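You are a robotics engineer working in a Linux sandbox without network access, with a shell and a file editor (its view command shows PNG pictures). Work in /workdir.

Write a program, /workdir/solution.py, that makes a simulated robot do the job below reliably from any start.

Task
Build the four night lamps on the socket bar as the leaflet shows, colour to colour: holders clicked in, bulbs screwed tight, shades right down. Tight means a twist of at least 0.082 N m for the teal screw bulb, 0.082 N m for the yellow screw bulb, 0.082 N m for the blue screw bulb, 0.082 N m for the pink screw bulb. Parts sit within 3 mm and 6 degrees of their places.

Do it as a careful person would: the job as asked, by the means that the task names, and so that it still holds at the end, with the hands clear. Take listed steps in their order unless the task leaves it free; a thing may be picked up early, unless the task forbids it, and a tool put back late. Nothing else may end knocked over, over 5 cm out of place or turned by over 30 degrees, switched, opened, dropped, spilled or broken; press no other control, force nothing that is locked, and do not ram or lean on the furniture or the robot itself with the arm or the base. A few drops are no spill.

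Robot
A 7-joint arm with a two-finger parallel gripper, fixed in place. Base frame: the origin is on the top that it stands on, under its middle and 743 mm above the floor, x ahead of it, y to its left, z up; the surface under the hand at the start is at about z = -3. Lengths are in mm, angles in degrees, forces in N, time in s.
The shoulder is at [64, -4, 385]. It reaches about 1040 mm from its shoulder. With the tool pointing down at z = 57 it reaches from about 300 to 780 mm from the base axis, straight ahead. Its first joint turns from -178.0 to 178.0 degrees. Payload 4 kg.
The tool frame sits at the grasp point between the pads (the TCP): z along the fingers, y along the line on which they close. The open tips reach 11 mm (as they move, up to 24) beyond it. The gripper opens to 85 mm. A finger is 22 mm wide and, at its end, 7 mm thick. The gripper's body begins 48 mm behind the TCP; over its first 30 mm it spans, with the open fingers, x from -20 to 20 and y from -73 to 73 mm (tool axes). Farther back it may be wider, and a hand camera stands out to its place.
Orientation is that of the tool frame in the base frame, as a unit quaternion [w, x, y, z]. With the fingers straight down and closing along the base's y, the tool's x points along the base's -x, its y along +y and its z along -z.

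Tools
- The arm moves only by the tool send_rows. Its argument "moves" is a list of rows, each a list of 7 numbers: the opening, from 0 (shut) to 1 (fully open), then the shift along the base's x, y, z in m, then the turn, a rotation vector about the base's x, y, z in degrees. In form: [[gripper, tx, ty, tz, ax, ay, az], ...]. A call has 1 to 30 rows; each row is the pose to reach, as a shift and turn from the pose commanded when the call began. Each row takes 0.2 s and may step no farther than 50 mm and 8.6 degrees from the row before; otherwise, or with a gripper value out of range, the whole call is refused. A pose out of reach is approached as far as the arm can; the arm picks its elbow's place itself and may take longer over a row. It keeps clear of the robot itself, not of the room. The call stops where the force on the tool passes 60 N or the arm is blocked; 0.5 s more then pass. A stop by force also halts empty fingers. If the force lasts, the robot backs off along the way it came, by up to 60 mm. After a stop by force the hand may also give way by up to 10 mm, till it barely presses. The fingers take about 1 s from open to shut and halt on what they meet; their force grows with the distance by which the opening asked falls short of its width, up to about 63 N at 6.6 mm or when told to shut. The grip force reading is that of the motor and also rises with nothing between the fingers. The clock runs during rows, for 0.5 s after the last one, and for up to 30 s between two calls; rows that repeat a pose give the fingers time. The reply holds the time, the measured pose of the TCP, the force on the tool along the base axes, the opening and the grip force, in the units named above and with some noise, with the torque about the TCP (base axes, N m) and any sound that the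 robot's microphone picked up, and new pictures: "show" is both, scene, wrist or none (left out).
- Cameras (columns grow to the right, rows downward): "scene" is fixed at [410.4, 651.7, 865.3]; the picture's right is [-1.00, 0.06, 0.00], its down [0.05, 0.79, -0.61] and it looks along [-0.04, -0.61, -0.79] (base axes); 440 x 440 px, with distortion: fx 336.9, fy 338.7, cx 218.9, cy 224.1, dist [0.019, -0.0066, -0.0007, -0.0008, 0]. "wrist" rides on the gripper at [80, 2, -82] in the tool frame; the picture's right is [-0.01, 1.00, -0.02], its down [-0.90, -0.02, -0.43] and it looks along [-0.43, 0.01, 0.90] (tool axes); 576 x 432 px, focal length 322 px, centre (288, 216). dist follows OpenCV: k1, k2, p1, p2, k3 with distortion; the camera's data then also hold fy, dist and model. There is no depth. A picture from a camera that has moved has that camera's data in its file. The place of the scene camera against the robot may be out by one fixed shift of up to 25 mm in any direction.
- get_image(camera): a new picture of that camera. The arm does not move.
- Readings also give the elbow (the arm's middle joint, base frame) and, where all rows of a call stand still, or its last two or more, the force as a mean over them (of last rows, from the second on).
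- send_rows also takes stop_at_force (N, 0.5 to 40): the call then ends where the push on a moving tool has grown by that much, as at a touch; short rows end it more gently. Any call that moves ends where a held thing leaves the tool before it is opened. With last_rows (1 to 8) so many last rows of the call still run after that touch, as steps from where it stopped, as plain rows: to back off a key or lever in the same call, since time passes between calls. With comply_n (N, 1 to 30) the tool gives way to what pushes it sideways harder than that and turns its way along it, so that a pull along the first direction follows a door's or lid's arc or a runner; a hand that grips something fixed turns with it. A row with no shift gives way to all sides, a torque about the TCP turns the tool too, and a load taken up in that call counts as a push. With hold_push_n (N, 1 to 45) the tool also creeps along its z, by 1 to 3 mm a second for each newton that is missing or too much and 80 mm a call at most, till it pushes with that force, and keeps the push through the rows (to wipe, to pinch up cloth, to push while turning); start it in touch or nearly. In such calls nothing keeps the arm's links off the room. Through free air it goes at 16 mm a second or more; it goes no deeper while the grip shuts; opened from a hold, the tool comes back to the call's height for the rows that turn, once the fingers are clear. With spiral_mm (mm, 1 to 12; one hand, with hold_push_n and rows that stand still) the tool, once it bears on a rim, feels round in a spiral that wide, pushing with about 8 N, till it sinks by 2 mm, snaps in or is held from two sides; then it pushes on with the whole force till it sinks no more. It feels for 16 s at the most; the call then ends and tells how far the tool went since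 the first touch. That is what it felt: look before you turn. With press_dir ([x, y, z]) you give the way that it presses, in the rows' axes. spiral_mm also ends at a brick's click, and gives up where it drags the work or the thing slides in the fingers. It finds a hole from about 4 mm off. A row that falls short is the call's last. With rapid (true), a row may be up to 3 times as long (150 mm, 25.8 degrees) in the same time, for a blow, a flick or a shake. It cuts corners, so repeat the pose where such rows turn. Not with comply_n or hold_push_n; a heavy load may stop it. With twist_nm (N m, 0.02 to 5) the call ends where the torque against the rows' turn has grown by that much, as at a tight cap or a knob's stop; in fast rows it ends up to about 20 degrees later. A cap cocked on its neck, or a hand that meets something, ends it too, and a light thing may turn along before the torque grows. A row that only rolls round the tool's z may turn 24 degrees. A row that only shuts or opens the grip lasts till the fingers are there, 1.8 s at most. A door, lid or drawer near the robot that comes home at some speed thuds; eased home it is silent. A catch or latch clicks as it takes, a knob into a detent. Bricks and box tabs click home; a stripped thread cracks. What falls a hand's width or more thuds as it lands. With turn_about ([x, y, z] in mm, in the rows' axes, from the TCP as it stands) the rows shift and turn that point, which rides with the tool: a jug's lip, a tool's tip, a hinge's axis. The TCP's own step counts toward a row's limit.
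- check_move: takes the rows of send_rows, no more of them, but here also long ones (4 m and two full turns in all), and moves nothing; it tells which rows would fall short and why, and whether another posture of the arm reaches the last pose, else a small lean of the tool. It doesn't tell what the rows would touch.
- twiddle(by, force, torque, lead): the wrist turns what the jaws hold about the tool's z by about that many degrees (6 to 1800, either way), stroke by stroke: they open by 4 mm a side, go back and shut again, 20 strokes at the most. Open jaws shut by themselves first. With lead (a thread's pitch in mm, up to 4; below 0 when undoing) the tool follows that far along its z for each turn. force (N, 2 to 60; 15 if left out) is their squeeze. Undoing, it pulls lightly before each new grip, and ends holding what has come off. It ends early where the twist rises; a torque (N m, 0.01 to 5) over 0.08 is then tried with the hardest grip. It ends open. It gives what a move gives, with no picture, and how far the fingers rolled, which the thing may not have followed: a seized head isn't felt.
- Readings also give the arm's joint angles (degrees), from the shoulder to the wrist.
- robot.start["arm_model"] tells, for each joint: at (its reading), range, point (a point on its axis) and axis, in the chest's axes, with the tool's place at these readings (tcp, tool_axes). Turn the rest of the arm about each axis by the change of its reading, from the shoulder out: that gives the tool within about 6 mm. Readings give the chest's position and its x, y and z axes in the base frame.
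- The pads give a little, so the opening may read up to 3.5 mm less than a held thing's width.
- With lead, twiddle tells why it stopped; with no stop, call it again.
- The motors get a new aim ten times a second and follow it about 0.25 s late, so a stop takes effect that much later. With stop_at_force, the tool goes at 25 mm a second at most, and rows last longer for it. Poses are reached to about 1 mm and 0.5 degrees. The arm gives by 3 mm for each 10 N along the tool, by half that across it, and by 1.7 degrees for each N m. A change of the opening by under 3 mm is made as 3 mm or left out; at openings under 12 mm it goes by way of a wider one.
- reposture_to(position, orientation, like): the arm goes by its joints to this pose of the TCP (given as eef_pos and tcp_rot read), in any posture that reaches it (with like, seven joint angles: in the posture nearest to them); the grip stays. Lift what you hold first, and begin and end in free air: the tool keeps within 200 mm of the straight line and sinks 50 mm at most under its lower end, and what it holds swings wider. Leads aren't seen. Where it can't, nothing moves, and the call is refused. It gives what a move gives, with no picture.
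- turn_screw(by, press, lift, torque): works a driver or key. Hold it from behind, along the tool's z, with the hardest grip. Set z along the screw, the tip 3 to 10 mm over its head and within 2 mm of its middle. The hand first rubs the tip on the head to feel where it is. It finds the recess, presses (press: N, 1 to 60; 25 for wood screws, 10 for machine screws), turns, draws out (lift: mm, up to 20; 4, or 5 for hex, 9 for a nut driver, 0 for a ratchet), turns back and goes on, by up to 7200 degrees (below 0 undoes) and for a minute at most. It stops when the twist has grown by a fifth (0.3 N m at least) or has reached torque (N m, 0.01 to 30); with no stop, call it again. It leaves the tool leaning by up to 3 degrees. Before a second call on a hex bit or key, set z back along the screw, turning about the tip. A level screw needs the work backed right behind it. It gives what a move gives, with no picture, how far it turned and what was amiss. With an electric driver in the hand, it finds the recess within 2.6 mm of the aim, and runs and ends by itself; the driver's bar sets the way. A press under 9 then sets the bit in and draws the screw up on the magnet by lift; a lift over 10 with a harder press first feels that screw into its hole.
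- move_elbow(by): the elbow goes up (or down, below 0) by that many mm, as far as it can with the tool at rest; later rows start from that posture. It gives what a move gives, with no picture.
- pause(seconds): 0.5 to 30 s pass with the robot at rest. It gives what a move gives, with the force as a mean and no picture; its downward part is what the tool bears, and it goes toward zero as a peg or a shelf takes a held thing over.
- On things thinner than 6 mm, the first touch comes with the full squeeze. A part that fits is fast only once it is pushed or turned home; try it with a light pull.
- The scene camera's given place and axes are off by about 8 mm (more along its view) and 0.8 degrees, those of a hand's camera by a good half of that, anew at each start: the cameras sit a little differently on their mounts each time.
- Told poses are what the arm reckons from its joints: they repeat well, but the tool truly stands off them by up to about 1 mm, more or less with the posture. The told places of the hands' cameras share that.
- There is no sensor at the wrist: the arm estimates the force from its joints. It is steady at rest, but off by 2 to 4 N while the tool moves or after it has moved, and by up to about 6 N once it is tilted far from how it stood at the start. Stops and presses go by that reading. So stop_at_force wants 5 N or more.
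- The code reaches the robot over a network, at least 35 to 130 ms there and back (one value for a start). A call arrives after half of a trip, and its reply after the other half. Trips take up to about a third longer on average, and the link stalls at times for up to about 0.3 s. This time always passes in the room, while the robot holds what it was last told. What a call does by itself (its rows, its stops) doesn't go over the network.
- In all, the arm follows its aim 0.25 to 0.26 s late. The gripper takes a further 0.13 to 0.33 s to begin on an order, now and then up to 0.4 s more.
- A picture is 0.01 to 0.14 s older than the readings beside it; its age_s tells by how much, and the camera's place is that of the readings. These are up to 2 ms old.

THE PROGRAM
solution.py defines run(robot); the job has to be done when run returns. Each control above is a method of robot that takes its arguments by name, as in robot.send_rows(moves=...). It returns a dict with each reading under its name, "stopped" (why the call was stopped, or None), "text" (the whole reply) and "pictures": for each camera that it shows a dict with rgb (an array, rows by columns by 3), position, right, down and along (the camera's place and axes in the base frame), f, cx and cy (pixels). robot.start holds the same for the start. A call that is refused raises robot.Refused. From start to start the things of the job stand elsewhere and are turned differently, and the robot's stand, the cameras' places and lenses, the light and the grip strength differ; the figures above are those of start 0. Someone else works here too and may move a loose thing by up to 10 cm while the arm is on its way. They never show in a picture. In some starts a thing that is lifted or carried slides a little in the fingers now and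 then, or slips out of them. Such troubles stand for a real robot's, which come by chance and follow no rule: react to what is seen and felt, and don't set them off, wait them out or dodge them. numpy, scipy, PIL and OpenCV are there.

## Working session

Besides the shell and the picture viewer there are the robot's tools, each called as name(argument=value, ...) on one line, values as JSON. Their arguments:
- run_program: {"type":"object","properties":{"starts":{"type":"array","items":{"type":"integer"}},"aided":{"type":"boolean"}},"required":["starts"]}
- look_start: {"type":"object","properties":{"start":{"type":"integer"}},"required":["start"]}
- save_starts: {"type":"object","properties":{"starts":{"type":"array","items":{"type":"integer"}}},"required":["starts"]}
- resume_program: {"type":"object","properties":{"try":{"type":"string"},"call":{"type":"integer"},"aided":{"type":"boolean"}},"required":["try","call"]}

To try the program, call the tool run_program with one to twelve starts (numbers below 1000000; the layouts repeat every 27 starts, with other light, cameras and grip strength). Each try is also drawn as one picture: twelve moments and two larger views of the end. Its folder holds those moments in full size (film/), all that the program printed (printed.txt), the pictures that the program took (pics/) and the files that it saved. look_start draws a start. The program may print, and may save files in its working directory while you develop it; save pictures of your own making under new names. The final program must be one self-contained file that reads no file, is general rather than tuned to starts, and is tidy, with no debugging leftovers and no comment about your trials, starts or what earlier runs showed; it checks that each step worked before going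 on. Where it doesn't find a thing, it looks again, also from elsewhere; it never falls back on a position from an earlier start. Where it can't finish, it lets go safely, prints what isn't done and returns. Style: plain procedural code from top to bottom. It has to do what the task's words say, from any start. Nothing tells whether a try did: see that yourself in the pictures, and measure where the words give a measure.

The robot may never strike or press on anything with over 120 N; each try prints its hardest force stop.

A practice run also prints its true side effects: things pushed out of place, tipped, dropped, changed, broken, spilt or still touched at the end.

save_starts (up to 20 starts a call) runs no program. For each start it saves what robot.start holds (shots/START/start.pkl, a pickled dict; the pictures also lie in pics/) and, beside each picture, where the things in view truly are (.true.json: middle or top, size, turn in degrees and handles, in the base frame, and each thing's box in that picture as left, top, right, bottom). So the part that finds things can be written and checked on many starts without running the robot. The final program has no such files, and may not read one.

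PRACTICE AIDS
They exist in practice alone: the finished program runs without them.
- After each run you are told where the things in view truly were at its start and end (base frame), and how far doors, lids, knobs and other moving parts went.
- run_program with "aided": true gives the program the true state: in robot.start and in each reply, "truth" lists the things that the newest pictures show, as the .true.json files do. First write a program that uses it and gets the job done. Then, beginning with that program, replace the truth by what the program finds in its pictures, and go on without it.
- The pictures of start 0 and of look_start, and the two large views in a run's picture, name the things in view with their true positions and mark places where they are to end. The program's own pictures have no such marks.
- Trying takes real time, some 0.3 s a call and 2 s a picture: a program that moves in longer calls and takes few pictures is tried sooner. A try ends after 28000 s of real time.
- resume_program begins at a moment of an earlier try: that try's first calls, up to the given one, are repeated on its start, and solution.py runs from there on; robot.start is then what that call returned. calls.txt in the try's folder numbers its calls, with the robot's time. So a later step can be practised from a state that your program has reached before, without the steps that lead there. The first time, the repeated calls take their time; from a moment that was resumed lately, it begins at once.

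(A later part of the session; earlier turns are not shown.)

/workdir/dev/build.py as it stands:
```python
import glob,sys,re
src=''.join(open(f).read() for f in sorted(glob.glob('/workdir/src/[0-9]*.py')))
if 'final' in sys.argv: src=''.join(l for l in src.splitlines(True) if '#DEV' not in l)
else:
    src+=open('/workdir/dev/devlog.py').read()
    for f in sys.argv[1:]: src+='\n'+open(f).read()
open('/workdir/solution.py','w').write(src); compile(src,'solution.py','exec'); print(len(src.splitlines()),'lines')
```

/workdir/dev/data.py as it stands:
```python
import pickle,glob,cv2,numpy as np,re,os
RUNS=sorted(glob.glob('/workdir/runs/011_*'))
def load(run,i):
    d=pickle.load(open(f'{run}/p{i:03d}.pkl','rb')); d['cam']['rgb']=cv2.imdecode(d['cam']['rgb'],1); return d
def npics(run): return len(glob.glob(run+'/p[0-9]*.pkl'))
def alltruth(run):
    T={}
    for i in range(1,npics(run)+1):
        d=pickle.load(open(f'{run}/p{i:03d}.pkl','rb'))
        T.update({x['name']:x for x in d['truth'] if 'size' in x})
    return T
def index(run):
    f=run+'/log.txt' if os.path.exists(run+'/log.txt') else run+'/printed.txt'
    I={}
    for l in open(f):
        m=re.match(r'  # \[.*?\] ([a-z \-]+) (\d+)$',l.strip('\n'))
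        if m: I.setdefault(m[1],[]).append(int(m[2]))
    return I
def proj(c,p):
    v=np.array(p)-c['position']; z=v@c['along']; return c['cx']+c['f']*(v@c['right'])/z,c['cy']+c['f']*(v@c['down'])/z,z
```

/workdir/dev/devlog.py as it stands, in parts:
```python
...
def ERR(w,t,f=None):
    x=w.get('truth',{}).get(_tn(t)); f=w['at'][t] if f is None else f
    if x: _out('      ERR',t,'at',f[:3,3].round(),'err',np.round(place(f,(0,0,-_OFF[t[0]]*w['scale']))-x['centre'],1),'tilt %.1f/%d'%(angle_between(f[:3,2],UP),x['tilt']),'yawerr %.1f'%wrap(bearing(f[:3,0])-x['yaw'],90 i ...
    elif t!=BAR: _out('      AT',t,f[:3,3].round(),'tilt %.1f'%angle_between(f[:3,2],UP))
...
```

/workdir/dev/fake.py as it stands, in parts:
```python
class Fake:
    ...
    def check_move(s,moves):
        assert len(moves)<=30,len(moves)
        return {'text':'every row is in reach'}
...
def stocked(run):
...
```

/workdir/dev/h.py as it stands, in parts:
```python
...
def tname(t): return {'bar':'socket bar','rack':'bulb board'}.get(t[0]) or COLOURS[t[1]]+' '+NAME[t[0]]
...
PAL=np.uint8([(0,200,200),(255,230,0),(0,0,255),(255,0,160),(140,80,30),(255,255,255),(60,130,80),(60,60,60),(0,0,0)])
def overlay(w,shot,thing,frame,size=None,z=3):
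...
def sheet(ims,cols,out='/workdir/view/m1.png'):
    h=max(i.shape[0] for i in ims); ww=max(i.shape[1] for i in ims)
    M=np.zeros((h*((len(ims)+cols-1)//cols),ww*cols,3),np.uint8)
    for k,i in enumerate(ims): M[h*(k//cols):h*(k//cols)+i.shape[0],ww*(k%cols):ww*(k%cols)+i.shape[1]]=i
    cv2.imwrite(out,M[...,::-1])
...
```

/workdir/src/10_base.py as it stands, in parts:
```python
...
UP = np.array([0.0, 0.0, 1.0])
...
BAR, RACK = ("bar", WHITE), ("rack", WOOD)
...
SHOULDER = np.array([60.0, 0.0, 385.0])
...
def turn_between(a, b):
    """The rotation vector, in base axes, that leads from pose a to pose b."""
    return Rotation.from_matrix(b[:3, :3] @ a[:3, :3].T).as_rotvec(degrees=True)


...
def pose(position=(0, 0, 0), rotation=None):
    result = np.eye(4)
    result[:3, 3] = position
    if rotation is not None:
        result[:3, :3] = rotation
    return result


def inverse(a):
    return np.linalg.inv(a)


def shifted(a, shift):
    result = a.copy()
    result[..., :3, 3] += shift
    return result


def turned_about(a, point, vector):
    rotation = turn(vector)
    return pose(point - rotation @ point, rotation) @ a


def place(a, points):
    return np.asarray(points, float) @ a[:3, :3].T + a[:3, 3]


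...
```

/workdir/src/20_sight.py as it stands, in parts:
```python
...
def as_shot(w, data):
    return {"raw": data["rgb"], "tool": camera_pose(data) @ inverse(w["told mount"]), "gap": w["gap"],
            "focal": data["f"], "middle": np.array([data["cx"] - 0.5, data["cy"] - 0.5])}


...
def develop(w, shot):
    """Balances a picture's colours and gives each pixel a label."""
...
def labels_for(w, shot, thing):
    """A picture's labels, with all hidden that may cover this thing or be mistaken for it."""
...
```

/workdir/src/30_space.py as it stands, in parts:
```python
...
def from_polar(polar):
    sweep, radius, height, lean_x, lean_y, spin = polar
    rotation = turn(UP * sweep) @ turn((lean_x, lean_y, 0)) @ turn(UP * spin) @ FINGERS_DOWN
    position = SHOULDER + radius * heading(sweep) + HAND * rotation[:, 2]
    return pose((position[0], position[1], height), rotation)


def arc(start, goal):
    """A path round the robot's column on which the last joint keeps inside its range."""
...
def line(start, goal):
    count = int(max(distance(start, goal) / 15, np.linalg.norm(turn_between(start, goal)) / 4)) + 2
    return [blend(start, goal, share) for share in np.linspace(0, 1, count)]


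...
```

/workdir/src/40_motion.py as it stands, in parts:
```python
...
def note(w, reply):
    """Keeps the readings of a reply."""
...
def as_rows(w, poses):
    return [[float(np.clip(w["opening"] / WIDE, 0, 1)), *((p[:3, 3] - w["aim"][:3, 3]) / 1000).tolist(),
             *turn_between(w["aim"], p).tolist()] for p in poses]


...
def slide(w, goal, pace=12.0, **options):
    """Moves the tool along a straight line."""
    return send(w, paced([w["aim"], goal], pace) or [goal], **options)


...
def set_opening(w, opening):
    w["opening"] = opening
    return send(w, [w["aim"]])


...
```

```bash
cd /workdir; awk '/stroke 440 twist -0.019/{f=1} f{print; n++} n>24{exit}' runs/012_start32/log.txt | cut -c1-200; echo; grep "^    \. " runs/012_start32/log.txt | sed -n '12,60p' | sed 's/e \[.*\] J/J/; s/ F .*//' 
```

```text
  # [339|390|22|p57] stroke 440 twist -0.019
    . t342 n15  [419.7, 197.7, 103.5] e [ 0.5 -0.5 -0.3] J [69, 61, 66, 115, 109, -58, -61] F [-0.8, -0.2, 2.0] T -0.07 g35.3 35.1 0.1  
    . t343 n1  [419.7, 197.8, 103.6] e [ 0.5 -0.4 -0.2] J [69, 61, 66, 115, 109, -58, -61] F [-0.5, 0.0, 2.3] T -0.07 g23.1 25.5 15.6  
    . t348 n18  [418.9, 198.4, 102.6] e [-0.3  0.2  0.2] J [72, 69, 77, 115, 103, -70, -167] F [0.5, 1.7, 6.0] T -0.01 g23.1 25.5 16.6  
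    . t349 n1  [418.8, 198.3, 102.2] e [-0.4  0.1 -0.2] J [73, 69, 77, 115, 103, -70, -167] F [1.0, 0.2, 2.8] T -0.1 g35.3 35.6 0.1  
    . t349 n1  [418.8, 198.4, 102.3] e [-0.4  0.2 -0.1] J [73, 69, 77, 115, 103, -70, -167] F [0.9, 0.2, 2.8] T -0.1 g35.3 35.6 0.1  
  # [349|404|22|p57] stroke 550 twist 0.090
    . t353 n15  [419.8, 197.7, 104.2] e [ 0.6 -0.5  0.4] J [69, 61, 66, 115, 109, -58, -61] F [-1.3, 0.9, 3.4] T 0.01 g35.3 35.6 0.1  
    . t354 n1  [419.7, 197.8, 103.9] e [ 0.5 -0.4  0.1] J [69, 61, 66, 115, 109, -58, -61] F [-0.2, 0.9, 3.2] T -0.04 g23.1 26.0 16.5  
    . t358 n18  [419.2, 198.5, 102.8] e [0.  0.3 0.4] J [72, 69, 76, 115, 103, -70, -166] F [0.0, -1.6, 4.9] T 0.43 g23.1 26.0 16.9  
    . t359 n1  [418.8, 198.3, 101.9] e [-0.4  0.1 -0.5] J [72, 69, 76, 115, 103, -70, -167] F [0.6, -1.4, 3.7] T 0.04 g35.3 34.8 0.1  
    . t360 n1  [418.9, 198.4, 102.0] e [-0.3  0.2 -0.4] J [72, 69, 76, 115, 103, -70, -167] F [0.5, -1.3, 3.7] T 0.04 g35.3 34.8 0.0  
  # [360|418|22|p57] stroke 660 twist 0.390
    . t364 n15  [419.5, 198.1, 103.6] e [ 0.3 -0.1 -0.2] J [69, 61, 66, 115, 109, -58, -61] F [0.4, 0.7, 3.5] T -0.11 g35.3 34.8 0.0  
    . t365 n1  [419.6, 198.1, 103.7] e [ 0.4 -0.1 -0.1] J [69, 61, 66, 115, 109, -58, -61] F [0.4, 0.7, 3.8] T -0.1 g23.1 26.0 16.5  
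    . t369 n18  [419.1, 198.0, 103.2] e [-0.1 -0.2  0.8] J [73, 69, 77, 115, 103, -70, -167] F [-0.8, -0.6, 5.4] T 0.58 g23.1 26.0 17.8  
    . t370 n1  [418.7, 198.3, 101.9] e [-0.5  0.1 -0.5] J [73, 69, 77, 115, 103, -70, -167] F [-0.5, -2.9, 4.0] T -0.06 g35.3 34.8 0.1  
    . t371 n1  [418.8, 198.3, 102.0] e [-0.4  0.1 -0.4] J [73, 69, 77, 115, 103, -70, -167] F [-0.6, -2.9, 4.0] T -0.06 g35.3 34.8 0.0  
  # [371|433|22|p57] stroke 770 twist 0.639
    . t372 n1  [418.8, 198.3, 102.0] e [-0.4  0.1 -0.4] J [73, 69, 77, 115, 103, -70, -167] F [-0.5, -2.9, 4.0] T -0.06 g38.3 38.0 0.0  
    . t374 n5  [419.1, 198.2, 147.1] e [ 0.  -0.  -0.1] J [74, 65, 81, 114, 109, -72, -170] F [1.7, -1.9, 2.6] T -0.21 g38.3 38.0 0.1  
  # [374|436|22|p57] ===== teal bulb 3
    . t375 n6  [425.5, 180.3, 188.2] e [ 0.3 -0.2  0.1] J [48, 61, 68, 96, 119, -96, -163] F [-0.5, -0.8, 0.7] T -0.08 g85.0 85.3 0.2  
    . t378 n11  [411.8, 220.2, 187.6] e [0.2 0.3 0.4] J [76, 65, 70, 86, 144, -83, -141] F [-0.2, -1.0, 0.7] T -0.03 g85.0 85.3 0.1  
  # [378|441|23|p59] bar 0.87 [-0.16 -0.28 -0.48] -0.02

    . t35 n20  [364.8, 173.6, 127.2] J [53, 41, 16, 113, 6, 38, -22]
    . t39 n16  [333.2, 83.3, 131.9] J [-8, 32, -13, 140, -57, 8, -26]
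    . t41 n8  [363.6, 128.0, 132.4] J [21, 37, 8, 117, -21, 39, -34]
    . t44 n9  [321.0, 175.4, 99.7] J [87, 49, 36, 141, -14, -5, -67]
    . t46 n10  [301.6, 76.1, 115.5] J [56, 38, 32, 140, -29, 12, -79]
    . t53 n13  [638.8, 236.3, 103.9] J [38, 71, 20, 45, 1, 76, -27]
    . t56 n10  [590.2, 201.2, 71.2] J [29, 55, 6, 119, -7, -31, -42]
    . t60 n11  [669.0, 213.5, 116.5] J [16, 73, 3, 32, -11, 85, -52]
    . t67 n26  [630.9, 166.3, 101.4] J [27, 49, 9, 103, 40, 3, 20]
    . t72 n8  [670.3, 205.5, 75.1] J [11, 69, -18, 51, 17, 64, 29]
    . t75 n11 {'stop_at_force': 12} [668.8, 206.7, 30.6] J [11, 73, -17, 50, 18, 61, 29]
    . t77 n1  [668.8, 206.6, 30.8] J [11, 73, -17, 50, 18, 61, 29]
    . t77 n1  [668.8, 206.6, 30.8] J [11, 73, -17, 50, 18, 61, 29]
    . t79 n7  [668.6, 206.5, 76.0] J [11, 69, -18, 51, 17, 65, 29]
    . t85 n27  [248.4, 417.6, 55.2] J [49, 54, -11, 98, -8, 34, -45]
    . t88 n10 {'stop_at_force': 9} [247.6, 418.0, 30.8] J [49, 57, -11, 98, -8, 31, -45]
    . t89 n1  [247.7, 417.8, 30.7] J [49, 57, -11, 98, -8, 31, -45]
    . t91 n5  [247.3, 418.1, 76.1] J [48, 52, -12, 98, -7, 35, -47]
    . t92 n4  [232.6, 407.5, 118.8] J [52, 46, -9, 100, -7, 41, -53]
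    . t95 n11  [196.5, 396.1, 106.0] J [87, 47, 2, 104, 30, 42, -48]
    . t98 n13  [254.1, 354.2, 102.2] J [95, 53, 49, 142, 48, -47, 25]
    . t103 n10  [253.6, 398.8, 116.9] J [98, 62, 58, 92, 133, -69, -107]
    . t107 n12  [243.3, 382.4, 71.0] J [49, 77, 20, 140, 50, -96, 15]
    . t110 n11 {'stop_at_force': 12} [242.7, 382.3, 25.8] J [49, 84, 18, 135, 47, -97, 16]
    . t112 n1  [242.9, 382.3, 25.7] J [49, 84, 18, 134, 48, -97, 16]
    . t112 n1  [242.9, 382.3, 25.7] J [49, 84, 18, 134, 48, -97, 16]
    . t114 n7  [242.6, 381.7, 70.7] J [49, 77, 20, 139, 51, -96, 15]
    . t119 n18  [367.5, 128.5, 117.0] J [91, 76, 67, 109, 148, -56, -94]
    . t120 n4  [367.9, 128.7, 96.0] J [91, 78, 65, 108, 146, -54, -94]
    . t122 n9 {'stop_at_force': 10} [368.0, 128.8, 81.2] J [90, 80, 63, 107, 145, -54, -95]
    . t125 n8 {'hold_push_n': 25, 'press_dir': [0, 0, -1]} [368.2, 128.8, 74.1] J [89, 81, 63, 106, 144, -55, -96]
    . t126 n2  [368.1, 128.8, 74.1] J [90, 81, 63, 107, 144, -54, -96]
    . t127 n1  [367.9, 128.9, 74.1] J [90, 81, 63, 107, 144, -55, -96]
    . t129 n5  [366.7, 128.6, 117.0] J [91, 76, 67, 109, 147, -56, -94]
    . t131 n6  [363.4, 127.8, 148.1] J [86, 63, 72, 117, 139, -54, -93]
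    . t134 n11  [386.7, 92.2, 146.2] J [45, 65, 67, 101, 128, -89, -119]
    . t136 n7  [463.6, 278.0, 142.4] J [60, 66, 68, 86, 115, -87, -144]
    . t138 n10  [423.8, 285.3, 132.2] J [96, 69, 76, 111, 115, -47, -112]
    . t141 n9  [429.6, 220.6, 90.7] J [46, 70, 52, 140, 55, -90, -21]
    . t146 n9  [472.4, 299.4, 112.7] J [72, 68, 70, 94, 111, -69, -136]
    . t149 n11 {'stop_at_force': 12} [472.4, 299.5, 68.7] J [71, 72, 66, 94, 107, -66, -135]
    . t150 n1  [472.5, 299.5, 68.8] J [71, 72, 66, 94, 107, -66, -135]
    . t151 n1  [472.4, 299.5, 68.8] J [71, 72, 66, 94, 107, -66, -135]
    . t153 n7  [471.9, 299.6, 113.4] J [72, 68, 70, 94, 111, -70, -136]
    . t155 n8  [398.1, 177.3, 116.5] J [71, 61, 72, 120, 108, -61, -111]
    . t157 n6  [419.8, 198.4, 95.7] J [70, 64, 69, 115, 106, -61, -114]
    . t160 n9 {'stop_at_force': 10} [420.0, 198.6, 79.5] J [69, 66, 67, 115, 104, -61, -113]
    . t162 n8 {'hold_push_n': 25, 'press_dir': [0, 0, -1]} [420.1, 198.6, 73.7] J [69, 66, 66, 115, 103, -60, -113]
    . t163 n2  [420.0, 198.6, 73.7] J [69, 66, 66, 115, 103, -60, -112]
```

```bash
cd /workdir; cat > dev/lg.sh <<'EOF'
#!/bin/bash
# lg.sh run pattern before after
grep -v "candidates\|ERR ('bar" /workdir/runs/$1/log.txt | grep -B$3 -A$4 -- "$2" | sed "s/the force on the tool changed by as much as was asked.*/FORCE/; s/{'stop_at_force': \([0-9]*\)}/saf\1/; s/, 'press_dir': \[0, 0, -1\]//; s/  */ /g" | cut -c1-${5:-190}
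EOF
chmod +x dev/lg.sh; dev/lg.sh 012_start32 "lowered 4.38\|lowered 2.16" 3 4; for r in 36 42; do echo $r; grep -A1 "seated ('shade" runs/012_start$r/log.txt | grep -v "^--"; grep "lowered" runs/012_start$r/log.txt; done
```

```text
 # [847|1018|32|p102] bar 0.84 [-0.03 -0.06 0.04] 0.03
 . t848 n4 [372.8, 112.1, 178.6] e [-0.4 -0.5 -0.4] J [-22, 43, -46, 112, 21, 49, -64] F [0.9, 1.0, 3.2] T 0.03 g50.6 56.4 29.7 
 . t853 n18 saf10 [372.5, 112.5, 116.5] e [0. 0. 0.] J [-18, 50, -40, 114, 26, 40, -67] F [-1.8, -3.3, 3.4] T -0.3 g50.6 56.4 29.3 stopped in row 18: FORCE
 # [853|1026|32|p102] lowered 2.16 [-2.7 -4.3 0.2]
 . t854 n1 [373.4, 112.3, 116.3] e [ 0.9 -0.2 -0.2] J [-18, 50, -40, 114, 26, 40, -67] F [-2.6, -3.3, 2.1] T -0.28 g70.4 70.5 0.0 
 . t856 n5 [373.4, 112.3, 162.0] e [ 0.6 -0.1 0.6] J [-20, 44, -44, 113, 22, 46, -65] F [0.4, -1.2, 0.7] T -0.08 g70.4 70.5 0.0 
 # [856|1030|32|p102] ===== yellow shade 4
 . t857 n4 [399.1, 83.7, 210.4] e [ 0.4 0.7 -0.2] J [-31, 50, -53, 100, 18, 65, -47] F [-0.1, -3.6, -0.2] T -0.28 g85.0 85.3 0.1 
--
 # [913|1098|33|p113] bar 0.82 [ 0.14 -0.65 -0.02] -0.06
 . t914 n4 [321.5, 30.2, 172.9] e [-0.2 0. -0.2] J [-30, 33, -41, 128, 24, 36, -59] F [0.6, 0.1, 2.2] T -0.07 g50.6 56.4 29.3 
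 . t919 n18 saf10 [321.8, 30.8, 112.9] e [0. 0. 0.] J [-21, 40, -29, 131, 32, 24, -65] F [-1.3, -0.4, 4.4] T -0.02 g50.6 56.4 29.3 stopped in row 18: FORCE
 # [919|1106|33|p113] lowered 4.38 [-1.9 -0.5 2.2]
 . t920 n1 [321.7, 30.8, 112.9] e [-0.1 0. 0. ] J [-21, 40, -29, 131, 32, 24, -65] F [-1.1, -0.7, 3.3] T -0.01 g70.4 70.5 0.0 
 . t922 n5 [322.3, 30.4, 158.0] e [ 0.5 -0.4 0.1] J [-27, 34, -37, 130, 25, 32, -60] F [-0.2, 0.6, 1.5] T -0.11 g70.4 70.5 0.1 
 # [922|1110|33|p113] ===== blue shade 4
 . t923 n5 [350.6, -1.0, 212.5] e [ 0.1 -0.9 -0.2] J [-44, 44, -49, 108, 16, 64, -34] F [-0.3, -0.4, 1.2] T -0.08 g85.0 85.3 0.0 
36
  # [819|992|46|p123] seated ('shade', 0) 0.74 [-0.28  0.13 -0.61]
      ERR ('shade', 0) at [351. 343.  74.] err [-0.4  0.5 -0.4] tilt 0.2/0 yawerr -0.4
  # [887|1065|49|p137] seated ('shade', 1) 0.75 [-0.98 -0.   -0.51]
      ERR ('shade', 1) at [347. 251.  74.] err [-0.3 -0.2 -0.3] tilt 0.2/0 yawerr -0.4
  # [923|1106|50|p144] seated ('shade', 3) 0.74 [-0.64 -0.79  0.05]
      ERR ('shade', 3) at [339.  64.  74.] err [-0.1  0.1  0.4] tilt 0.1/0 yawerr -0.6
  # [81|85|11|p22] lowered 12.83 [0.6 0.3 0.4]
  # [127|146|13|p29] lowered 9.81 [-0.2 -1.6  0.6]
  # [171|205|15|p36] lowered 5.64 [-1.4 -0.3  6.5]
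  # [212|261|16|p43] lowered 5.34 [-1.3 -0.9  5.9]
  # [287|350|20|p54] lowered 5.63 [ 0.1 -1.6  3.7]
  # [501|603|34|p85] lowered 4.86 [ 0.2 -0.2 -0.4]
  # [622|761|36|p94] lowered 5.46 [-0.5 -0.1  2.4]
  # [811|985|46|p121] lowered -0.22 [-0.4  0.5  0. ]
  # [880|1058|49|p135] lowered 0.07 [-0.6 -1.2 -0.1]
  # [915|1098|50|p142] lowered 3.98 [-0.4 -0.4 -0.8]
42
  # [1237|1646|45|p121] seated ('shade', 0) 0.72 [-0.49 -0.04 -0.51]
      ERR ('shade', 0) at [496. -11.  70.] err [-0.  -0.4 -0.5] tilt 0.2/0 yawerr -0.4
  # [1279|1691|46|p128] seated ('shade', 1) 0.7 [-0.03  0.56  0.18]
      ERR ('shade', 1) at [416. -63.  71.] err [0.  0.  0.1] tilt 0.2/0 yawerr -0.6
  # [1320|1739|48|p135] seated ('shade', 2) 0.75 [-0.01  1.02 -0.24]
      ERR ('shade', 2) at [ 337. -114.   71.] err [-0.4  0.6 -0.3] tilt 0.2/0 yawerr -0.4
  # [1354|1779|49|p142] seated ('shade', 3) 0.74 [-0.39 -0.27 -0.45]
      ERR ('shade', 3) at [ 257. -164.   70.] err [ 0.6  0.5 -0.6] tilt 0.4/0 yawerr -0.8
  # [80|86|11|p22] lowered 13.6 [-0.6  0.7  4.7]
  # [130|158|13|p29] lowered 12.58 [-0.2  0.8  4. ]
  # [191|252|15|p36] lowered 11.98 [-1.6  1.5  4.5]
  # [253|353|16|p43] lowered 14.08 [-0.7  2.1  2.8]
  # [269|386|16|p44] lowered 14.18 [0.3 0.7 3.2]
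  # [289|431|16|p45] lowered 16.32 [ 0.9 -0.7  1.8]
  # [313|488|17|p46] lowered 18.38 [-0.4 -1.3  2.1]
  # [335|538|17|p47] lowered 17.79 [-1.2 -0.1  0.3]
  # [497|746|32|p68] lowered 9.34 [ 0.3  1.  -5.8]
  # [562|852|33|p75] lowered 5.96 [-0.1  0.1  3.6]
  # [766|1099|37|p88] lowered 6.03 [0.5 0.9 4.6]
  # [920|1277|41|p101] lowered 5.53 [-0.8  0.6  2. ]
  # [1098|1482|43|p110] lowered 5.49 [1.7 2.1 3.1]
  # [1230|1638|44|p119] lowered -0.44 [1.1 0.2 0.5]
  # [1272|1683|46|p126] lowered 0.25 [-1.5  1.7 -0.7]
  # [1311|1728|47|p133] lowered 2.24 [0.3 0.4 7.6]
  # [1346|1770|49|p140] lowered 1.22 [ 0.6 -1.9  5.5]
```

```bash
cd /workdir; awk '/===== pink holder 5/{f=1} /===== pink holder 3/{exit} f' runs/012_start42/log.txt | grep -v "candidates\|ERR ('bar\|\] bar" | sed "s/the force on the tool changed by as much as was asked.*/FORCE/; s/{'stop_at_force': \([0-9]*\)}/saf\1/; s/, 'press_dir': \[0, 0, -1\]//; s/  */ /g; s/J \[[^]]*\]//" | cut -c1-230 | head -48; dev/lg.sh 012_start36 "SETBACK it has moved" 4 8
```

```text
 # [223|313|15|p38] ===== pink holder 5
 . t226 n10 [587.8, 32.8, 127.0] e [-0.5 0.6 -0.9]  F [-0.6, -1.2, -0.3] T -0.22 g85.0 84.8 0.1 
 . t229 n10 [592.1, 64.0, 117.7] e [-0.1 -0.7 0. ]  F [0.1, -0.9, -0.1] T -0.17 g85.0 84.8 0.1 
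 . t232 n10 [528.9, 19.4, 82.2] e [ 0.3 -0.8 -0.1]  F [-0.5, 0.9, -2.1] T -0.11 g85.0 84.8 0.0 
 ERR ('holder', 3) at [611. 19. 37.] err [ 1.3 0. -0.8] tilt 0.0/0 yawerr 0.3
 # [232|324|16|p41] plan 0.08 of 873 pick [ 0. 611. 62. 3. 11. -17.] put [-36. 316. 67. -4. 10. 19.] 28.57 46.57
 . t236 n10 [614.1, 18.6, 107.0] e [ 0. 0.4 -0.2]  F [-0.7, -0.6, -0.5] T -0.13 g46.6 46.9 0.0 
 # [236|327|16|p42] last look 0.75 [-0.49 0.17 0. ]
 ERR ('holder', 3) at [611. 19. 37.] err [ 1.3 0. -0.8] tilt 0.0/0 yawerr 0.3
 . t239 n11 saf12 [613.9, 18.0, 61.6] e [-0.2 -0.2 -0.6]  F [-1.0, -1.0, 1.0] T -0.01 g46.6 46.9 0.1 
 . t241 n1 [614.0, 18.1, 61.9] e [-0.1 -0.1 -0.3]  F [-1.0, -1.1, 1.3] T -0.02 g20.6 28.1 52.6 
 . t242 n1 [614.0, 18.1, 61.9] e [-0.1 -0.1 -0.3]  F [-1.0, -1.0, 1.2] T 0.0 g20.6 28.1 52.1 
 . t243 n7 [614.0, 18.3, 107.3] e [-0.1 0.1 0.1]  F [0.0, -1.8, -1.2] T -0.06 g20.6 28.1 19.8 
 . t249 n24 [237.9, -146.7, 109.1] e [0.2 0. 0.2]  F [-0.3, 0.1, -0.3] T -0.14 g20.6 28.1 50.4 
 # [249|346|16|p43] in hand 0.07 0.73 [1.17 0.12 3.77] [-0. -0.03 -0. ]
 ERR ('holder', 3) at [ 235. -146. 84.] err [ 0.3 -0.8 4.3] tilt 0.1/0 yawerr 1.9
 ERR ('holder', 3) at [ 236. -146. 80.] err [ 0.7 -1.1 0.3] tilt 0.0/0 yawerr 1.9
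 . t251 n6 [258.7, -167.7, 92.4] e [-0.5 -0.3 0.1]  F [0.0, -1.4, 0.4] T -0.04 g20.6 28.1 51.0 
 . t253 n9 saf10 [259.0, -167.4, 85.0] e [0. 0. 0.]  F [-0.7, 0.7, 3.2] T -0.05 g20.6 28.1 51.2 stopped in row 7: FORCE
 # [253|353|16|p43] lowered 14.08 [-0.7 2.1 2.8]
 . t262 n5 {'hold_push_n': 10, 'spiral_mm': 5} [260.0, -164.9, 84.2] e [0. 0. 0.]  F [-0.3, -2.0, 3.9] T -0.07 g20.6 28.1 50.6 stopped in row 5: it sank and bears again, or is held from two sides; the commanded pose is now the mea
 # [262|372|16|p43] spiralled 13.27 [-0.3 -0.6 3.5]
 . t264 n4 [260.3, -164.8, 107.3] e [ 0.3 0.1 -1. ]  F [-0.2, -1.0, -1.0] T -0.11 g20.6 28.1 50.9 
 . t265 n4 [238.2, -146.3, 113.3] e [ 0.2 -0.4 0. ]  F [0.1, -1.3, -0.6] T -0.14 g20.6 28.1 50.8 
 # [265|379|16|p44] in hand 0.75 0.75 [-0.04 0.09 0.06] [0. 0.17 0. ]
 ERR ('holder', 3) at [ 236. -146. 83.] err [1.3 0.2 0. ] tilt 0.1/1 yawerr 2.5
 ERR ('holder', 3) at [ 236. -146. 83.] err [ 1.2 0.1 -0. ] tilt 0.3/1 yawerr 2.5
 . t267 n6 [259.2, -167.0, 91.5] e [-0.2 -0.1 -0.7]  F [-1.1, -1.3, -1.1] T 0.01 g20.6 28.1 51.2 
 . t269 n9 saf10 [259.7, -167.1, 85.0] e [0. 0. 0.]  F [-0.8, -0.6, 2.1] T -0.09 g20.6 28.1 50.4 stopped in row 7: FORCE
 # [269|386|16|p44] lowered 14.18 [0.3 0.7 3.2]
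 . t283 n5 {'hold_push_n': 10, 'spiral_mm': 5} [261.3, -165.2, 83.2] e [0. 0. 0.]  F [-0.3, -2.2, 1.8] T -0.22 g20.6 27.7 50.0 stopped in row 5: it sank and bears again, or is held from two sides; the commanded pose is now the mea
 # [283|418|16|p44] spiralled 12.39 [ 0.8 -0.9 2.9]
 . t284 n4 [261.6, -166.1, 107.6] e [ 0.3 -0.9 -0.6]  F [-0.4, -0.3, -2.1] T -0.16 g20.6 27.7 49.8 
 . t286 n4 [238.1, -146.6, 112.6] e [-0. -0.4 -0.6]  F [0.7, -1.1, -1.5] T -0.26 g20.6 27.7 50.2 
 # [286|424|16|p45] in hand 0.38 0.67 [-1.23 -0.04 0.58] [-0. -0.04 0. ]
 ERR ('holder', 3) at [ 236. -146. 83.] err [ 1.4 -1.1 -0.4] tilt 0.2/2 yawerr 3.8
 ERR ('holder', 3) at [ 235. -145. 83.] err [ 0.2 -0.5 -0.7] tilt 0.2/2 yawerr 3.8
 . t288 n6 [260.5, -168.3, 91.8] e [ 0.1 -0.5 -0.7]  F [-0.9, -0.4, -1.3] T 0.02 g20.6 27.7 50.1 
 . t289 n9 saf10 [260.6, -167.5, 87.5] e [0. 0. 0.]  F [0.0, -1.1, 0.5] T 0.0 g20.6 27.7 49.9 stopped in row 5: FORCE
 # [289|431|16|p45] lowered 16.32 [ 0.9 -0.7 1.8]
 . t306 n5 {'hold_push_n': 10, 'spiral_mm': 5} [253.3, -163.5, 84.2] e [0. 0. 0.]  F [-4.2, -7.3, 7.7] T 0.2 g20.6 27.7 50.2 
 # [306|474|16|p45] spiralled 13.02 [-3.3 -6.9 9. ]
 . t308 n4 [254.5, -161.0, 105.4] e [ 1.2 2.5 -3.1]  F [0.0, 0.5, -1.1] T -0.23 g20.6 27.7 49.9 
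 . t310 n8 [239.8, -145.3, 113.9] e [0.3 0.1 0.4]  F [0.4, -1.1, 0.6] T -0.17 g20.6 27.7 50.3 
 # [310|482|17|p46] in hand 0.25 0.58 [ 3.24 0.07 -2.33] [-0. 0.52 -0. ]
 ERR ('holder', 3) at [ 236. -145. 84.] err [-2.6 -0. -1.3] tilt 0.1/9 yawerr 3.6
 ERR ('holder', 3) at [ 240. -145. 86.] err [ 1.1 -0.4 0.3] tilt 0.5/9 yawerr 3.6
 . t312 n6 [257.4, -165.6, 90.7] e [ 0.2 0.1 -0.2]  F [0.8, 0.4, -0.1] T -0.03 g20.6 27.7 49.5 
 # [828|1002|47|p126] plan 0.59 of 32 pick [-19. 301. 71. -2. 18. 7.] put [ 33. 457. 108. 10. 15. -35.] 54.37 72.37
 . t830 n5 [248.5, -80.6, 116.7] e [-0.1 -0. 0.3] J [2, 39, 30, 135, -29, 31, 41] F [0.3, 1.5, 0.4] T 0.19 g72.4 72.4 0.0 
 # [830|1004|47|p127] last look 0.0 [0. 0. 0.]
 ERR ('shade', 1) at [245. -80. 38.] err [16.1 84. 0.7] tilt 0.4/0 yawerr 0.9
 # [830|1004|47|p127] SETBACK it has moved
 # [830|1004|47|p127] ===== yellow shade 4
 . t831 n1 [248.6, -80.7, 116.7] e [ 0. -0.1 0.2] J [2, 39, 30, 135, -29, 31, 41] F [0.3, 1.4, 0.4] T 0.19 g72.4 72.4 0.0 
 . t832 n5 [248.5, -80.5, 161.9] e [-0.1 0.1 0.3] J [7, 32, 37, 133, -22, 39, 35] F [0.6, -0.3, 0.6] T -0.02 g72.4 72.4 0.2 
 . t834 n4 [238.3, -103.1, 166.7] e [-0.1 -0.5 -0.5] J [-4, 28, 37, 136, -28, 38, 45] F [0.6, 0.5, -0.1] T 0.05 g85.0 85.2 0.0 
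 . t838 n15 [278.2, -87.5, 164.8] e [ 0.3 0.3 -0.2] J [8, 26, 20, 136, 6, 28, 83] F [0.4, 0.4, -1.3] T 0.05 g85.0 85.2 0.1 
 # [838|1011|47|p129] would fall short: row 20, 21, 22, 23, 24, 25 (row 20: joint 4 at its end (1 is at the shoulder); short by 2.0 mm and 168.0 degrees; another posture of the arm reaches t
 # [838|1012|47|p129] would fall short: row 12 (row 12: joint 4 at its end (1 is at the shoulder); short by 1.0 mm and 131.0 degrees; another posture of the arm reaches the last pose)
 . t843 n25 [243.1, -82.1, 169.0] e [ 0.3 -0.6 -0.3] J [1, 31, 55, 142, -48, 44, -3] F [0.4, 0.5, -1.1] T 0.09 g85.0 85.2 0.0 
```

```bash
cd /workdir; cat >> dev/h.py <<'EOF'
def ERR(*a): pass
def saved(run,i):
    d=load('/workdir/runs/'+run,i); w=d['state']; w['gap']=d['gap']
    T={x['name']:x for x in d['truth'] or [] if 'size' in x}
    return w,develop(w,as_shot(w,d['cam'])),T
EOF
cat > /tmp/a.py <<'EOF'
exec(open('/workdir/dev/h.py').read())
ims=[]
for run,i in (('012_start32',55),('012_start32',64),('012_start32',86),('012_start32',27),('012_start42',46),('012_start32',95)):
    w,s,T=saved(run,i); t=w['held']; f=s['tool']@w['in_hand']
    ims.append(overlay(w,s,t,f,200,2))
    s2=dict(s,raw=PAL[labels_for(w,s,t)]); ims.append(overlay(w,s2,t,f,200,2))
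sheet(ims,4)
EOF
python3 /tmp/a.py
```

```text
(no output)
```

View /workdir/view/m1.png

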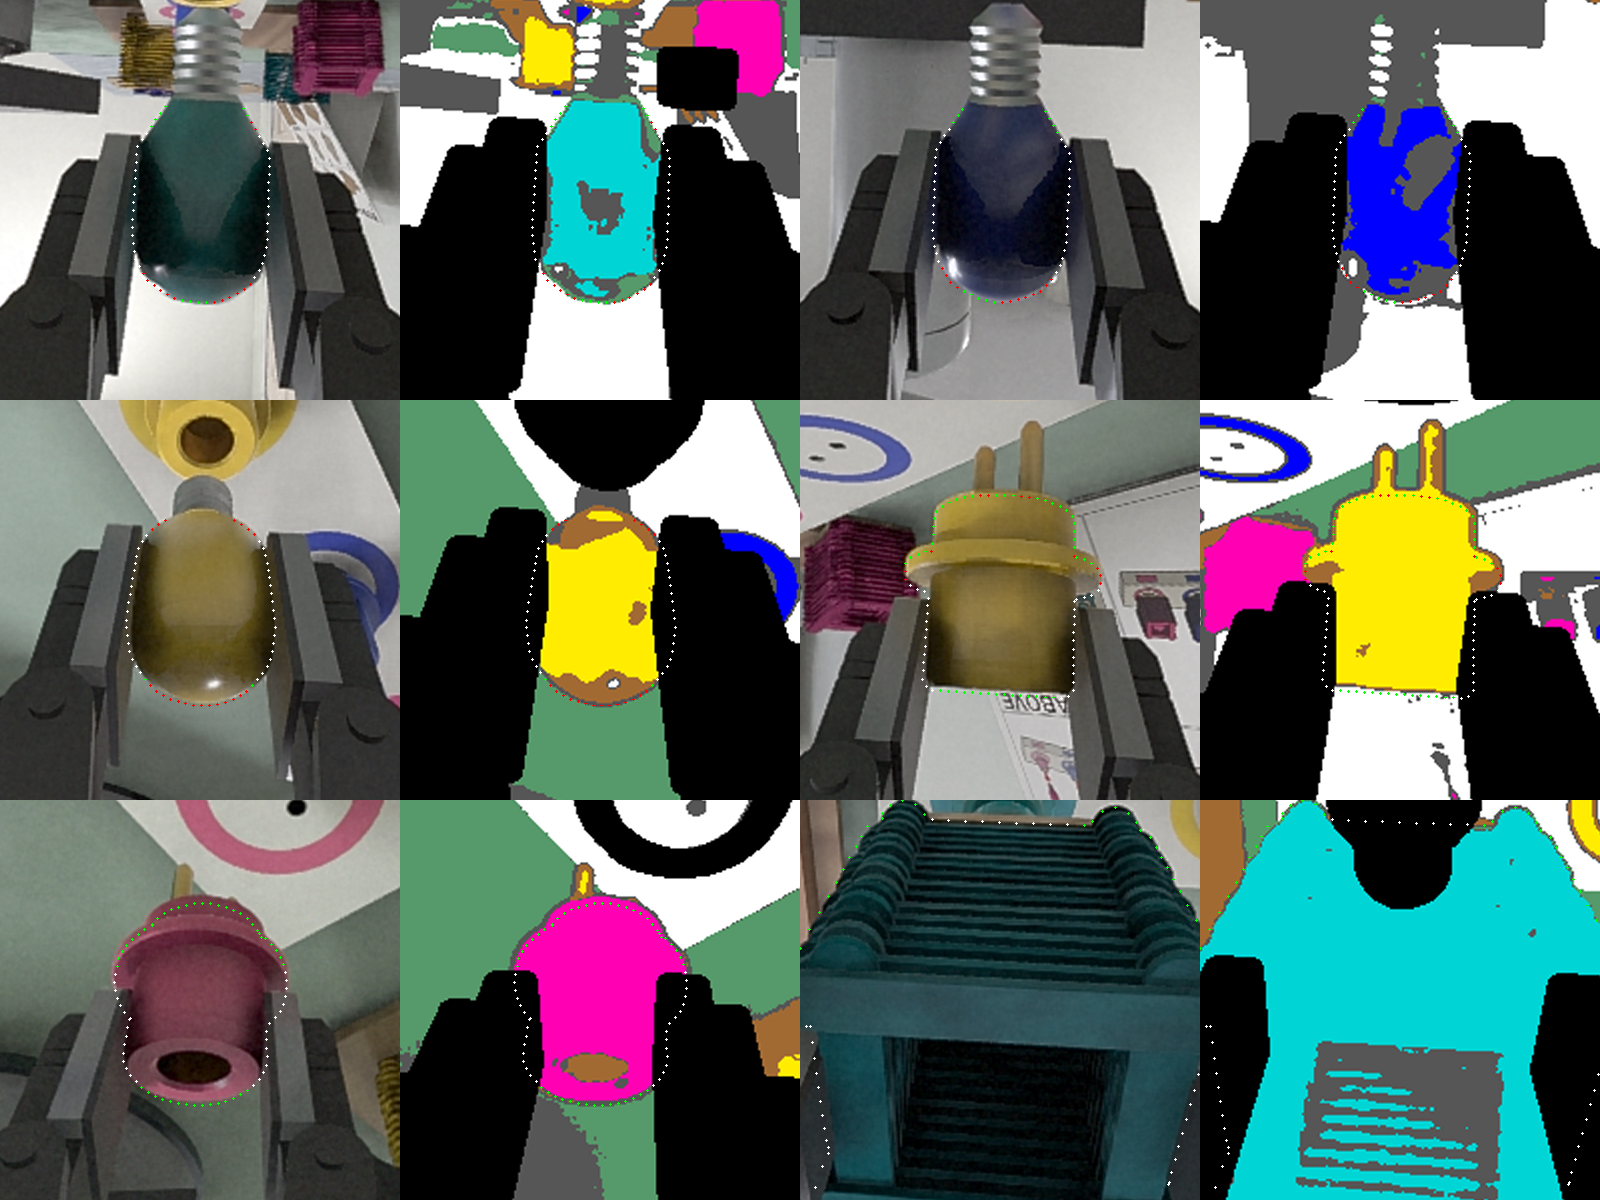

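```bash
cd /workdir; grep -n "" runs/012_start32/calls.txt | awk -F'[ :]+' '1' | grep -n " 37[0-2]\.[0-9]" | head; cat > dev/e1.py <<'EOF'
def resume(robot,fn):
    w=_pk.load(open('/workdir/runs/'+fn,'rb'))['state']; w['robot']=robot; note(w,robot.start); w['aim']=w['tool']; w['opening']=w['gap']; return w
def run(robot):
    w=resume(robot,'012_start32/p057.pkl')
    at=w['aim']
    slide(w,shifted(at,120*UP))
    for by in (300,300):
        r=note(w,robot.move_elbow(by=by)); print(r['time_s'],r['joint angles'],r['elbow'],r['eef_pos'],r['stopped'],r['text'][-150:])
    r=slide(w,shifted(at,100*UP)); print('after slide',r['joint angles'],r['elbow'])
    r=slide(w,shifted(at,(30,-60,200))); print('after slide',r['joint angles'],r['elbow'])
    q=Rotation.from_matrix(w['aim'][:3,:3]).as_quat()
    r=note(w,robot.reposture_to(position=w['aim'][:3,3].tolist(),orientation=[q[3],*q[:3]],like=[20,30,0,100,0,50,0])); print('repost',r['time_s'],r['joint angles'],r['elbow'],r['eef_pos'],w['aim'][:3,3])
    w['aim']=w['tool']
    for sw in (95,105,115,125,135):
        for rad,h in ((450,200),(300,150)):
            print(sw,rad,robot.check_move(moves=as_rows(w,arc(w['aim'],from_polar((sw,rad,h,0,0,0)))[::-2][::-1]))['text'][-170:])
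    slide(w,shifted(at,60*UP)); slide(w,at,5)
    for sq in (4.5,6,8,26):
        set_opening(w,26.3-sq)
        for k in range(3):
            r=slide(w,turned_about(w['aim'],at[:3,3],-15*UP)); print(sq,r['gripper_force'],r['wrist_torque'],r.get('heard'),r['stopped'])
        r=set_opening(w,38); print('open',r['wrist_torque']); slide(w,at)
    slide(w,shifted(at,60*UP))
EOF
python3 dev/build.py dev/e1.py; head -3 runs/012_start32/calls.txt
```

```text
262:262:262 370.0 s send_rows
263:263:263 370.7 s send_rows
264:264:264 372.0 s send_rows
1545 lines
1 5.2 s send_rows
2 5.2 s get_image
3 7.4 s send_rows
```

resume_program(try="012_start32", call=264)

```text
start 32: the program ran to its end; ended at 435 s after 43 calls; force stops 0; side effects: none; picture: runs/013_start32/film.png
truly, at the start (base frame, mm): socket bar middle [345.0, 72.0, 15.0], turned -121.0 degrees; teal mini shade middle [212.0, -398.0, 36.0], turned 119.0 degrees; yellow mini shade middle [161.0, -159.0, 40.0], turned -125.0 degrees; blue mini shade middle [38.0, -362.0, 31.0], turned -94.0 degrees; pink mini shade middle [326.0, -183.0, 37.0], turned -26.0 degrees; teal plug-in holder middle [472.0, 299.0, 36.0], turned -121.0 degrees; teal screw bulb middle [613.0, 402.0, 12.0], turned 66.0 degrees; yellow plug-in holder middle [668.0, 207.0, 20.0], turned 34.0 degrees; yellow screw bulb middle [463.0, 404.0, 36.0], turned -74.0 degrees; blue plug-in holder middle [419.0, 332.0, 36.0], turned -121.0 degrees; blue screw bulb middle [677.0, 273.0, 12.0], turned 7.0 degrees; pink plug-in holder middle [526.0, 267.0, 36.0], turned -121.0 degrees; pink screw bulb middle [551.0, 426.0, 12.0], turned -94.0 degrees; bulb board middle [521.0, 319.0, 13.0], turned -121.0 degrees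; night lamp leaflet middle [564.0, -70.0, 130.0], turned -121.0 degrees
truly, at the end (base frame, mm): socket bar middle [345.0, 73.0, 15.0], turned -121.0 degrees; teal mini shade middle [212.0, -398.0, 36.0], turned 119.0 degrees; yellow mini shade middle [161.0, -159.0, 40.0], turned -125.0 degrees; blue mini shade middle [38.0, -362.0, 31.0], turned -94.0 degrees; pink mini shade middle [326.0, -183.0, 37.0], turned -26.0 degrees; teal plug-in holder middle [419.0, 198.0, 41.0], turned -120.0 degrees; teal screw bulb middle [419.0, 198.0, 79.0], turned 122.0 degrees; yellow plug-in holder middle [370.0, 115.0, 41.0], turned 59.0 degrees; yellow screw bulb middle [463.0, 404.0, 36.0], turned -74.0 degrees; blue plug-in holder middle [321.0, 31.0, 41.0], turned -121.0 degrees; blue screw bulb middle [677.0, 273.0, 12.0], turned 7.0 degrees; pink plug-in holder middle [271.0, -53.0, 41.0], turned -121.0 degrees; pink screw bulb middle [551.0, 426.0, 12.0], turned -94.0 degrees; bulb board middle [521.0, 319.0, 13.0], turned -121.0 degrees; night lamp leaflet middle [564.0, -70.0, 130.0], turned -121.0 degrees
375.8 [77.4, 58.5, 89.1, 110.8, 119.6, -78.3, -175.4] [150.9, 351.0, 599.0] [419.1, 198.3, 222.2] None  of reach, approached as far as the arm can: row 1
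chest position: [-0.0, -0.1, 384.8]
chest axes: [[1.0, 0.0, 0.0], [0.0, 1.0, 0.0], [0.0, 0.0, 1.0]]
376.6 [77.4, 58.5, 89.1, 110.8, 119.6, -78.3, -175.4] [150.9, 351.0, 599.0] [419.0, 198.3, 222.2] None  of reach, approached as far as the arm can: row 1
chest position: [-0.0, -0.1, 384.8]
chest axes: [[1.0, 0.0, 0.0], [0.0, 1.0, 0.0], [0.0, 0.0, 1.0]]
after slide [76.5, 60.1, 86.9, 111.9, 117.2, -76.5, -174.1] [157.0, 355.0, 589.0]
after slide [69.9, 52.5, 96.1, 103.6, 127.7, -86.2, -171.0] [186.9, 312.8, 635.9]
repost 392.2 [42.9, 21.7, 31.4, 103.0, -12.5, 58.5, -32.2] [180.1, 102.9, 775.1] [448.9, 138.5, 301.6] [448.8 138.4 301.8]
95 450 every row is in reach
95 300 every row is in reach
105 450 every row is in reach
105 300 every row is in reach
115 450 every row is in reach
115 300 every row is in reach
125 450 every row is in reach
125 300 every row is in reach
135 450 every row is in reach
135 300 every row is in reach
4.5 16.5 [0.43, -0.03, 0.31] None None
4.5 17.6 [0.41, 0.25, 0.48] None None
4.5 16.5 [0.08, -0.17, 0.48] None None
open [0.33, -0.02, 0.16]
6 27.0 [0.07, 0.07, 0.5] None None
6 26.9 [-0.1, 0.15, 0.56] None None
6 27.7 [-0.23, 0.37, 0.42] None None
open [0.17, 0.2, -0.06]
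8 33.7 [-0.16, -0.24, 0.72] None None
8 32.4 [-0.22, 0.01, 0.84] None None
8 33.8 [-0.04, -0.03, 0.75] None None
open [0.03, -0.5, 0.04]
26 57.4 [0.59, -0.06, 0.98] None None
26 57.5 [0.36, 0.01, 1.3] None None
26 57.6 [0.03, 0.15, 1.09] None None
open [0.18, 0.1, 0.02]
```

```bash
cd /workdir; cat > /tmp/a.py <<'EOF'
exec(open('/workdir/dev/h.py').read())
S=pickle.load(open('shots/5/start.pkl','rb')); M=S['arm_model']; print(M)
EOF
python3 /tmp/a.py
```

```text
{'at': [14.97, 22.49, -23.87, 106.18, 11.08, 53.67, 136.06], 'range': [[-175.0, 175.0], [-126.0, 126.0], [-175.0, 175.0], [2.0, 145.0], [-175.0, 175.0], [-117.0, 117.0], [-175.0, 175.0]], 'point': [[60.0, 0.0, -128.3], [61.4, -5.2, 0.0], [140.8, 9.4, 194.4], [214.7, 35.2, 389.8], [331.9, 156.5, 267.1], [393.3, 215.6, 204.2], [393.0, 215.7, 36.8]], 'axis': [[0.0, 0.0, 1.0], [-0.2583, 0.9661, 0.0], [-0.3695, -0.0988, -0.9239], [-0.5974, 0.7869, 0.1548], [-0.5806, -0.5575, 0.5934], [-0.6926, 0.7213, 0.0001], [0.0008, 0.0007, 1.0]], 'slides': [False, False, False, False, False, False, False], 'tcp': [392.9, 215.6, -105.3], 'tool_axes': [[-1.0, 0.0017, 0.0008], [0.0017, 1.0, -0.0007], [-0.0008, -0.0007, -1.0]]}
```

```bash
cd /workdir; cat > dev/ik.py <<'EOF'
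M=pickle.load(open('/workdir/shots/5/start.pkl','rb'))['arm_model']
def fk(q):
    T=pose((0,0,384.8)); ax=[];pt=[]
    for a,p,d in zip(M['axis'],M['point'],np.subtract(q,M['at'])):
        ax.append(T[:3,:3]@a); pt.append(place(T,p)); T=T@turned_about(np.eye(4),np.array(p),np.array(a)*d)
    tool=T@pose(M['tcp'],np.array(M['tool_axes']).T); ax=np.array(ax)
    return tool,np.vstack([np.cross(ax,tool[:3,3]-np.array(pt)).T/1000,ax.T])
def follow(q,path,W=np.ones(7)):
    q=np.array(q,float)
    for g in path:
        for _ in range(3):
            t,J=fk(q); e=np.r_[(g-t)[:3,3]/1000,np.radians(turn_between(t,g))]
            q+=np.degrees(W*(J.T@np.linalg.solve((J*W)@J.T+1e-5*np.eye(6),e)))
    return q
EOF
cat > /tmp/a.py <<'EOF'
exec(open('/workdir/dev/h.py').read()); exec(open('/workdir/dev/ik.py').read())
for a,b in (([73,69,77,115,103,-70,-167],[77.4,58.5,89.1,110.8,119.6,-78.3,-175.4]),([69,61,66,115,109,-58,-61],[73,69,77,115,103,-70,-167]),([76.5, 60.1, 86.9, 111.9, 117.2, -76.5, -174.1],[69.9, 52.5, 96.1, 103.6, 127.7, -86.2, -171.0]),([-30, 33, -41, 128, 24, 36, -59],[-21, 40, -29, 131, 32, 24, -65]),([11, 69, -18, 51, 17, 65, 29],[49, 54, -11, 98, -8, 34, -45]),([52, 46, -9, 100, -7, 41, -53],[87, 47, 2, 104, 30, 42, -48]),([87, 47, 2, 104, 30, 42, -48],[95, 53, 49, 142, 48, -47, 25]),([95, 53, 49, 142, 48, -47, 25],[98, 62, 58, 92, 133, -69, -107])):
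    A,B=fk(a)[0],fk(b)[0]
    print(b,follow(a,line(A,B)).round())
EOF
python3 /tmp/a.py
```

```text
[77.4, 58.5, 89.1, 110.8, 119.6, -78.3, -175.4] [  77.   58.   89.  111.  120.  -78. -175.]
[73, 69, 77, 115, 103, -70, -167] [  73.   69.   77.  115.  103.  -70. -167.]
[69.9, 52.5, 96.1, 103.6, 127.7, -86.2, -171.0] [  70.   51.   94.  104.  129.  -84. -172.]
[-21, 40, -29, 131, 32, 24, -65] [-22.  40. -30. 131.  33.  24. -66.]
[49, 54, -11, 98, -8, 34, -45] [ 49.  54. -11.  98.  -8.  34. -45.]
[87, 47, 2, 104, 30, 42, -48] [ 87.  47.   2. 104.  30.  42. -48.]
[95, 53, 49, 142, 48, -47, 25] [104.  64.  66. 142.  58. -62.  11.]
[98, 62, 58, 92, 133, -69, -107] [ 101.   67.   67.   92.  126.  -75. -102.]
```

```bash
cd /workdir; python3 dev/t10.py 46 47 48 50 51 52 | grep "==\|MOVE\|lean pick [3-9][0-9]"; cat > /tmp/a.py <<'EOF'
exec(open('/workdir/dev/h.py').read()); exec(open('/workdir/dev/fake.py').read())
ims=[]
for run,c in (('31',0),('31',2),('36',2),('39',0),('45',0)):
    w=stocked('011_start'+run); t=('bulb',c); f=inverse(w['at'][RACK])@w['at'][t]
    print(run,c,f[:3,3],f[:3,2],'robot at',place(inverse(w['at'][RACK]),SHOULDER),w['scale'])
    I=index('runs/011_start'+run)[tname(t)]
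    for i in I[:2]:
        d=load('runs/011_start'+run,i); u,v,_=proj(d['cam'],w['at'][t][:3,3]); ims.append(cv2.getRectSubPix(d['cam']['rgb'],(260,260),(u,v)))
sheet(ims,4)
EOF
python3 /tmp/a.py
```

```text
== 46
yellow holder  [601.  11.  13.] r601 tilt106 rack[127. 121.  19.] n0 MOVE lean pick 14 put 18 w42 cpu 3.5
blue holder    [446. 286.  13.] r530 tilt106 rack[  31. -180.   19.] n0 MOVE lean pick 9 put 14 w42 cpu 3.8
teal bulb      [678. 263.   9.] r727 tilt 89 rack[-109.    5.   15.] n0 MOVE lean pick 22 put 18 w28 cpu 2.0
blue bulb      [734. 225.   8.] r767 tilt 92 rack[-119.   72.   14.] n0 MOVE lean pick 11 put 10 w61 cpu 2.2
== 47
yellow holder  [474. 366.  16.] r599 tilt105 rack[-21. 181.  18.] n4 c9.1 lean pick 41 put 64 cpu 0.0 0.0
blue bulb      [361. 480.  11.] r601 tilt 90 rack[-136.   69.   13.] n160 c4.6 lean pick 36 put 54 cpu 0.1 0.0
== 48
yellow holder  [ 512. -186.   11.] r544 tilt 72 rack[161. 118.  21.] n186 c2.2 lean pick 36 put 38 cpu 0.2 0.0
blue holder    [453. 144.   9.] r476 tilt105 rack[  28. -190.   18.] n4 c8.2 lean pick 41 put 64 cpu 0.0 0.0
blue bulb      [652. -91.  12.] r659 tilt 96 rack[ -8. 116.  22.] n0 MOVE lean pick 8 put 0 w57 cpu 2.5
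== 50
yellow holder  [669. 168.  10.] r690 tilt105 rack[ 34. 190.  19.] n0 MOVE lean pick 2 put 19 w39 cpu 3.4
teal bulb      [621. 371.   5.] r724 tilt 87 rack[-103.   32.   13.] n0 MOVE lean pick 5 put 10 w56 cpu 1.9
pink bulb      [630. 470.   5.] r786 tilt 93 rack[-188.  -18.   13.] n0 MOVE lean pick 11 put 10 w56 cpu 1.6
== 51
yellow holder  [482. 466.  12.] r671 tilt105 rack[ 53. 153.  19.] n0 MOVE lean pick 16 put 20 w40 cpu 2.6
blue bulb      [497. 555.   6.] r745 tilt 90 rack[-36. 153.  14.] n0 MOVE lean pick 6 put 20 w58 cpu 2.7
pink bulb      [368. 708.   6.] r798 tilt 90 rack[-167.    1.   13.] n0 MOVE None cpu 3.1
== 52
yellow holder  [297. 575.  11.] r648 tilt105 rack[ 29. 159.  19.] n0 MOVE None cpu 1.8
teal bulb      [139. 756.   5.] r768 tilt 89 rack[-174.   31.   13.] n0 MOVE None cpu 3.8
blue bulb      [295. 672.   5.] r734 tilt 90 rack[-67. 172.  13.] n0 MOVE None cpu 3.5
pink bulb      [ 70. 694.   5.] r698 tilt 89 rack[-124.  -46.   14.] n0 MOVE None cpu 3.3
31 0 [-81.32   0.86  23.25] [-0.19 -0.98 -0.  ] robot at [ 592.15 -205.08  385.99] 1.0737222089486327
31 2 [-105.52   59.58   14.2 ] [-0.85 -0.52 -0.1 ] robot at [ 592.15 -205.08  385.99] 1.0737222089486327
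36 2 [-74.79  63.47  21.53] [-0.25 -0.97  0.03] robot at [ 539.99 -258.28  388.07] 0.9715841348021471
39 0 [-2.04 36.09 20.22] [-0.15 -0.99  0.07] robot at [ 463.01 -221.99  387.82] 0.9248401630090722
45 0 [-91.95  42.46  11.62] [ 0.47  0.88 -0.  ] robot at [ 567.71 -229.28  389.18] 0.9524720715473778
```

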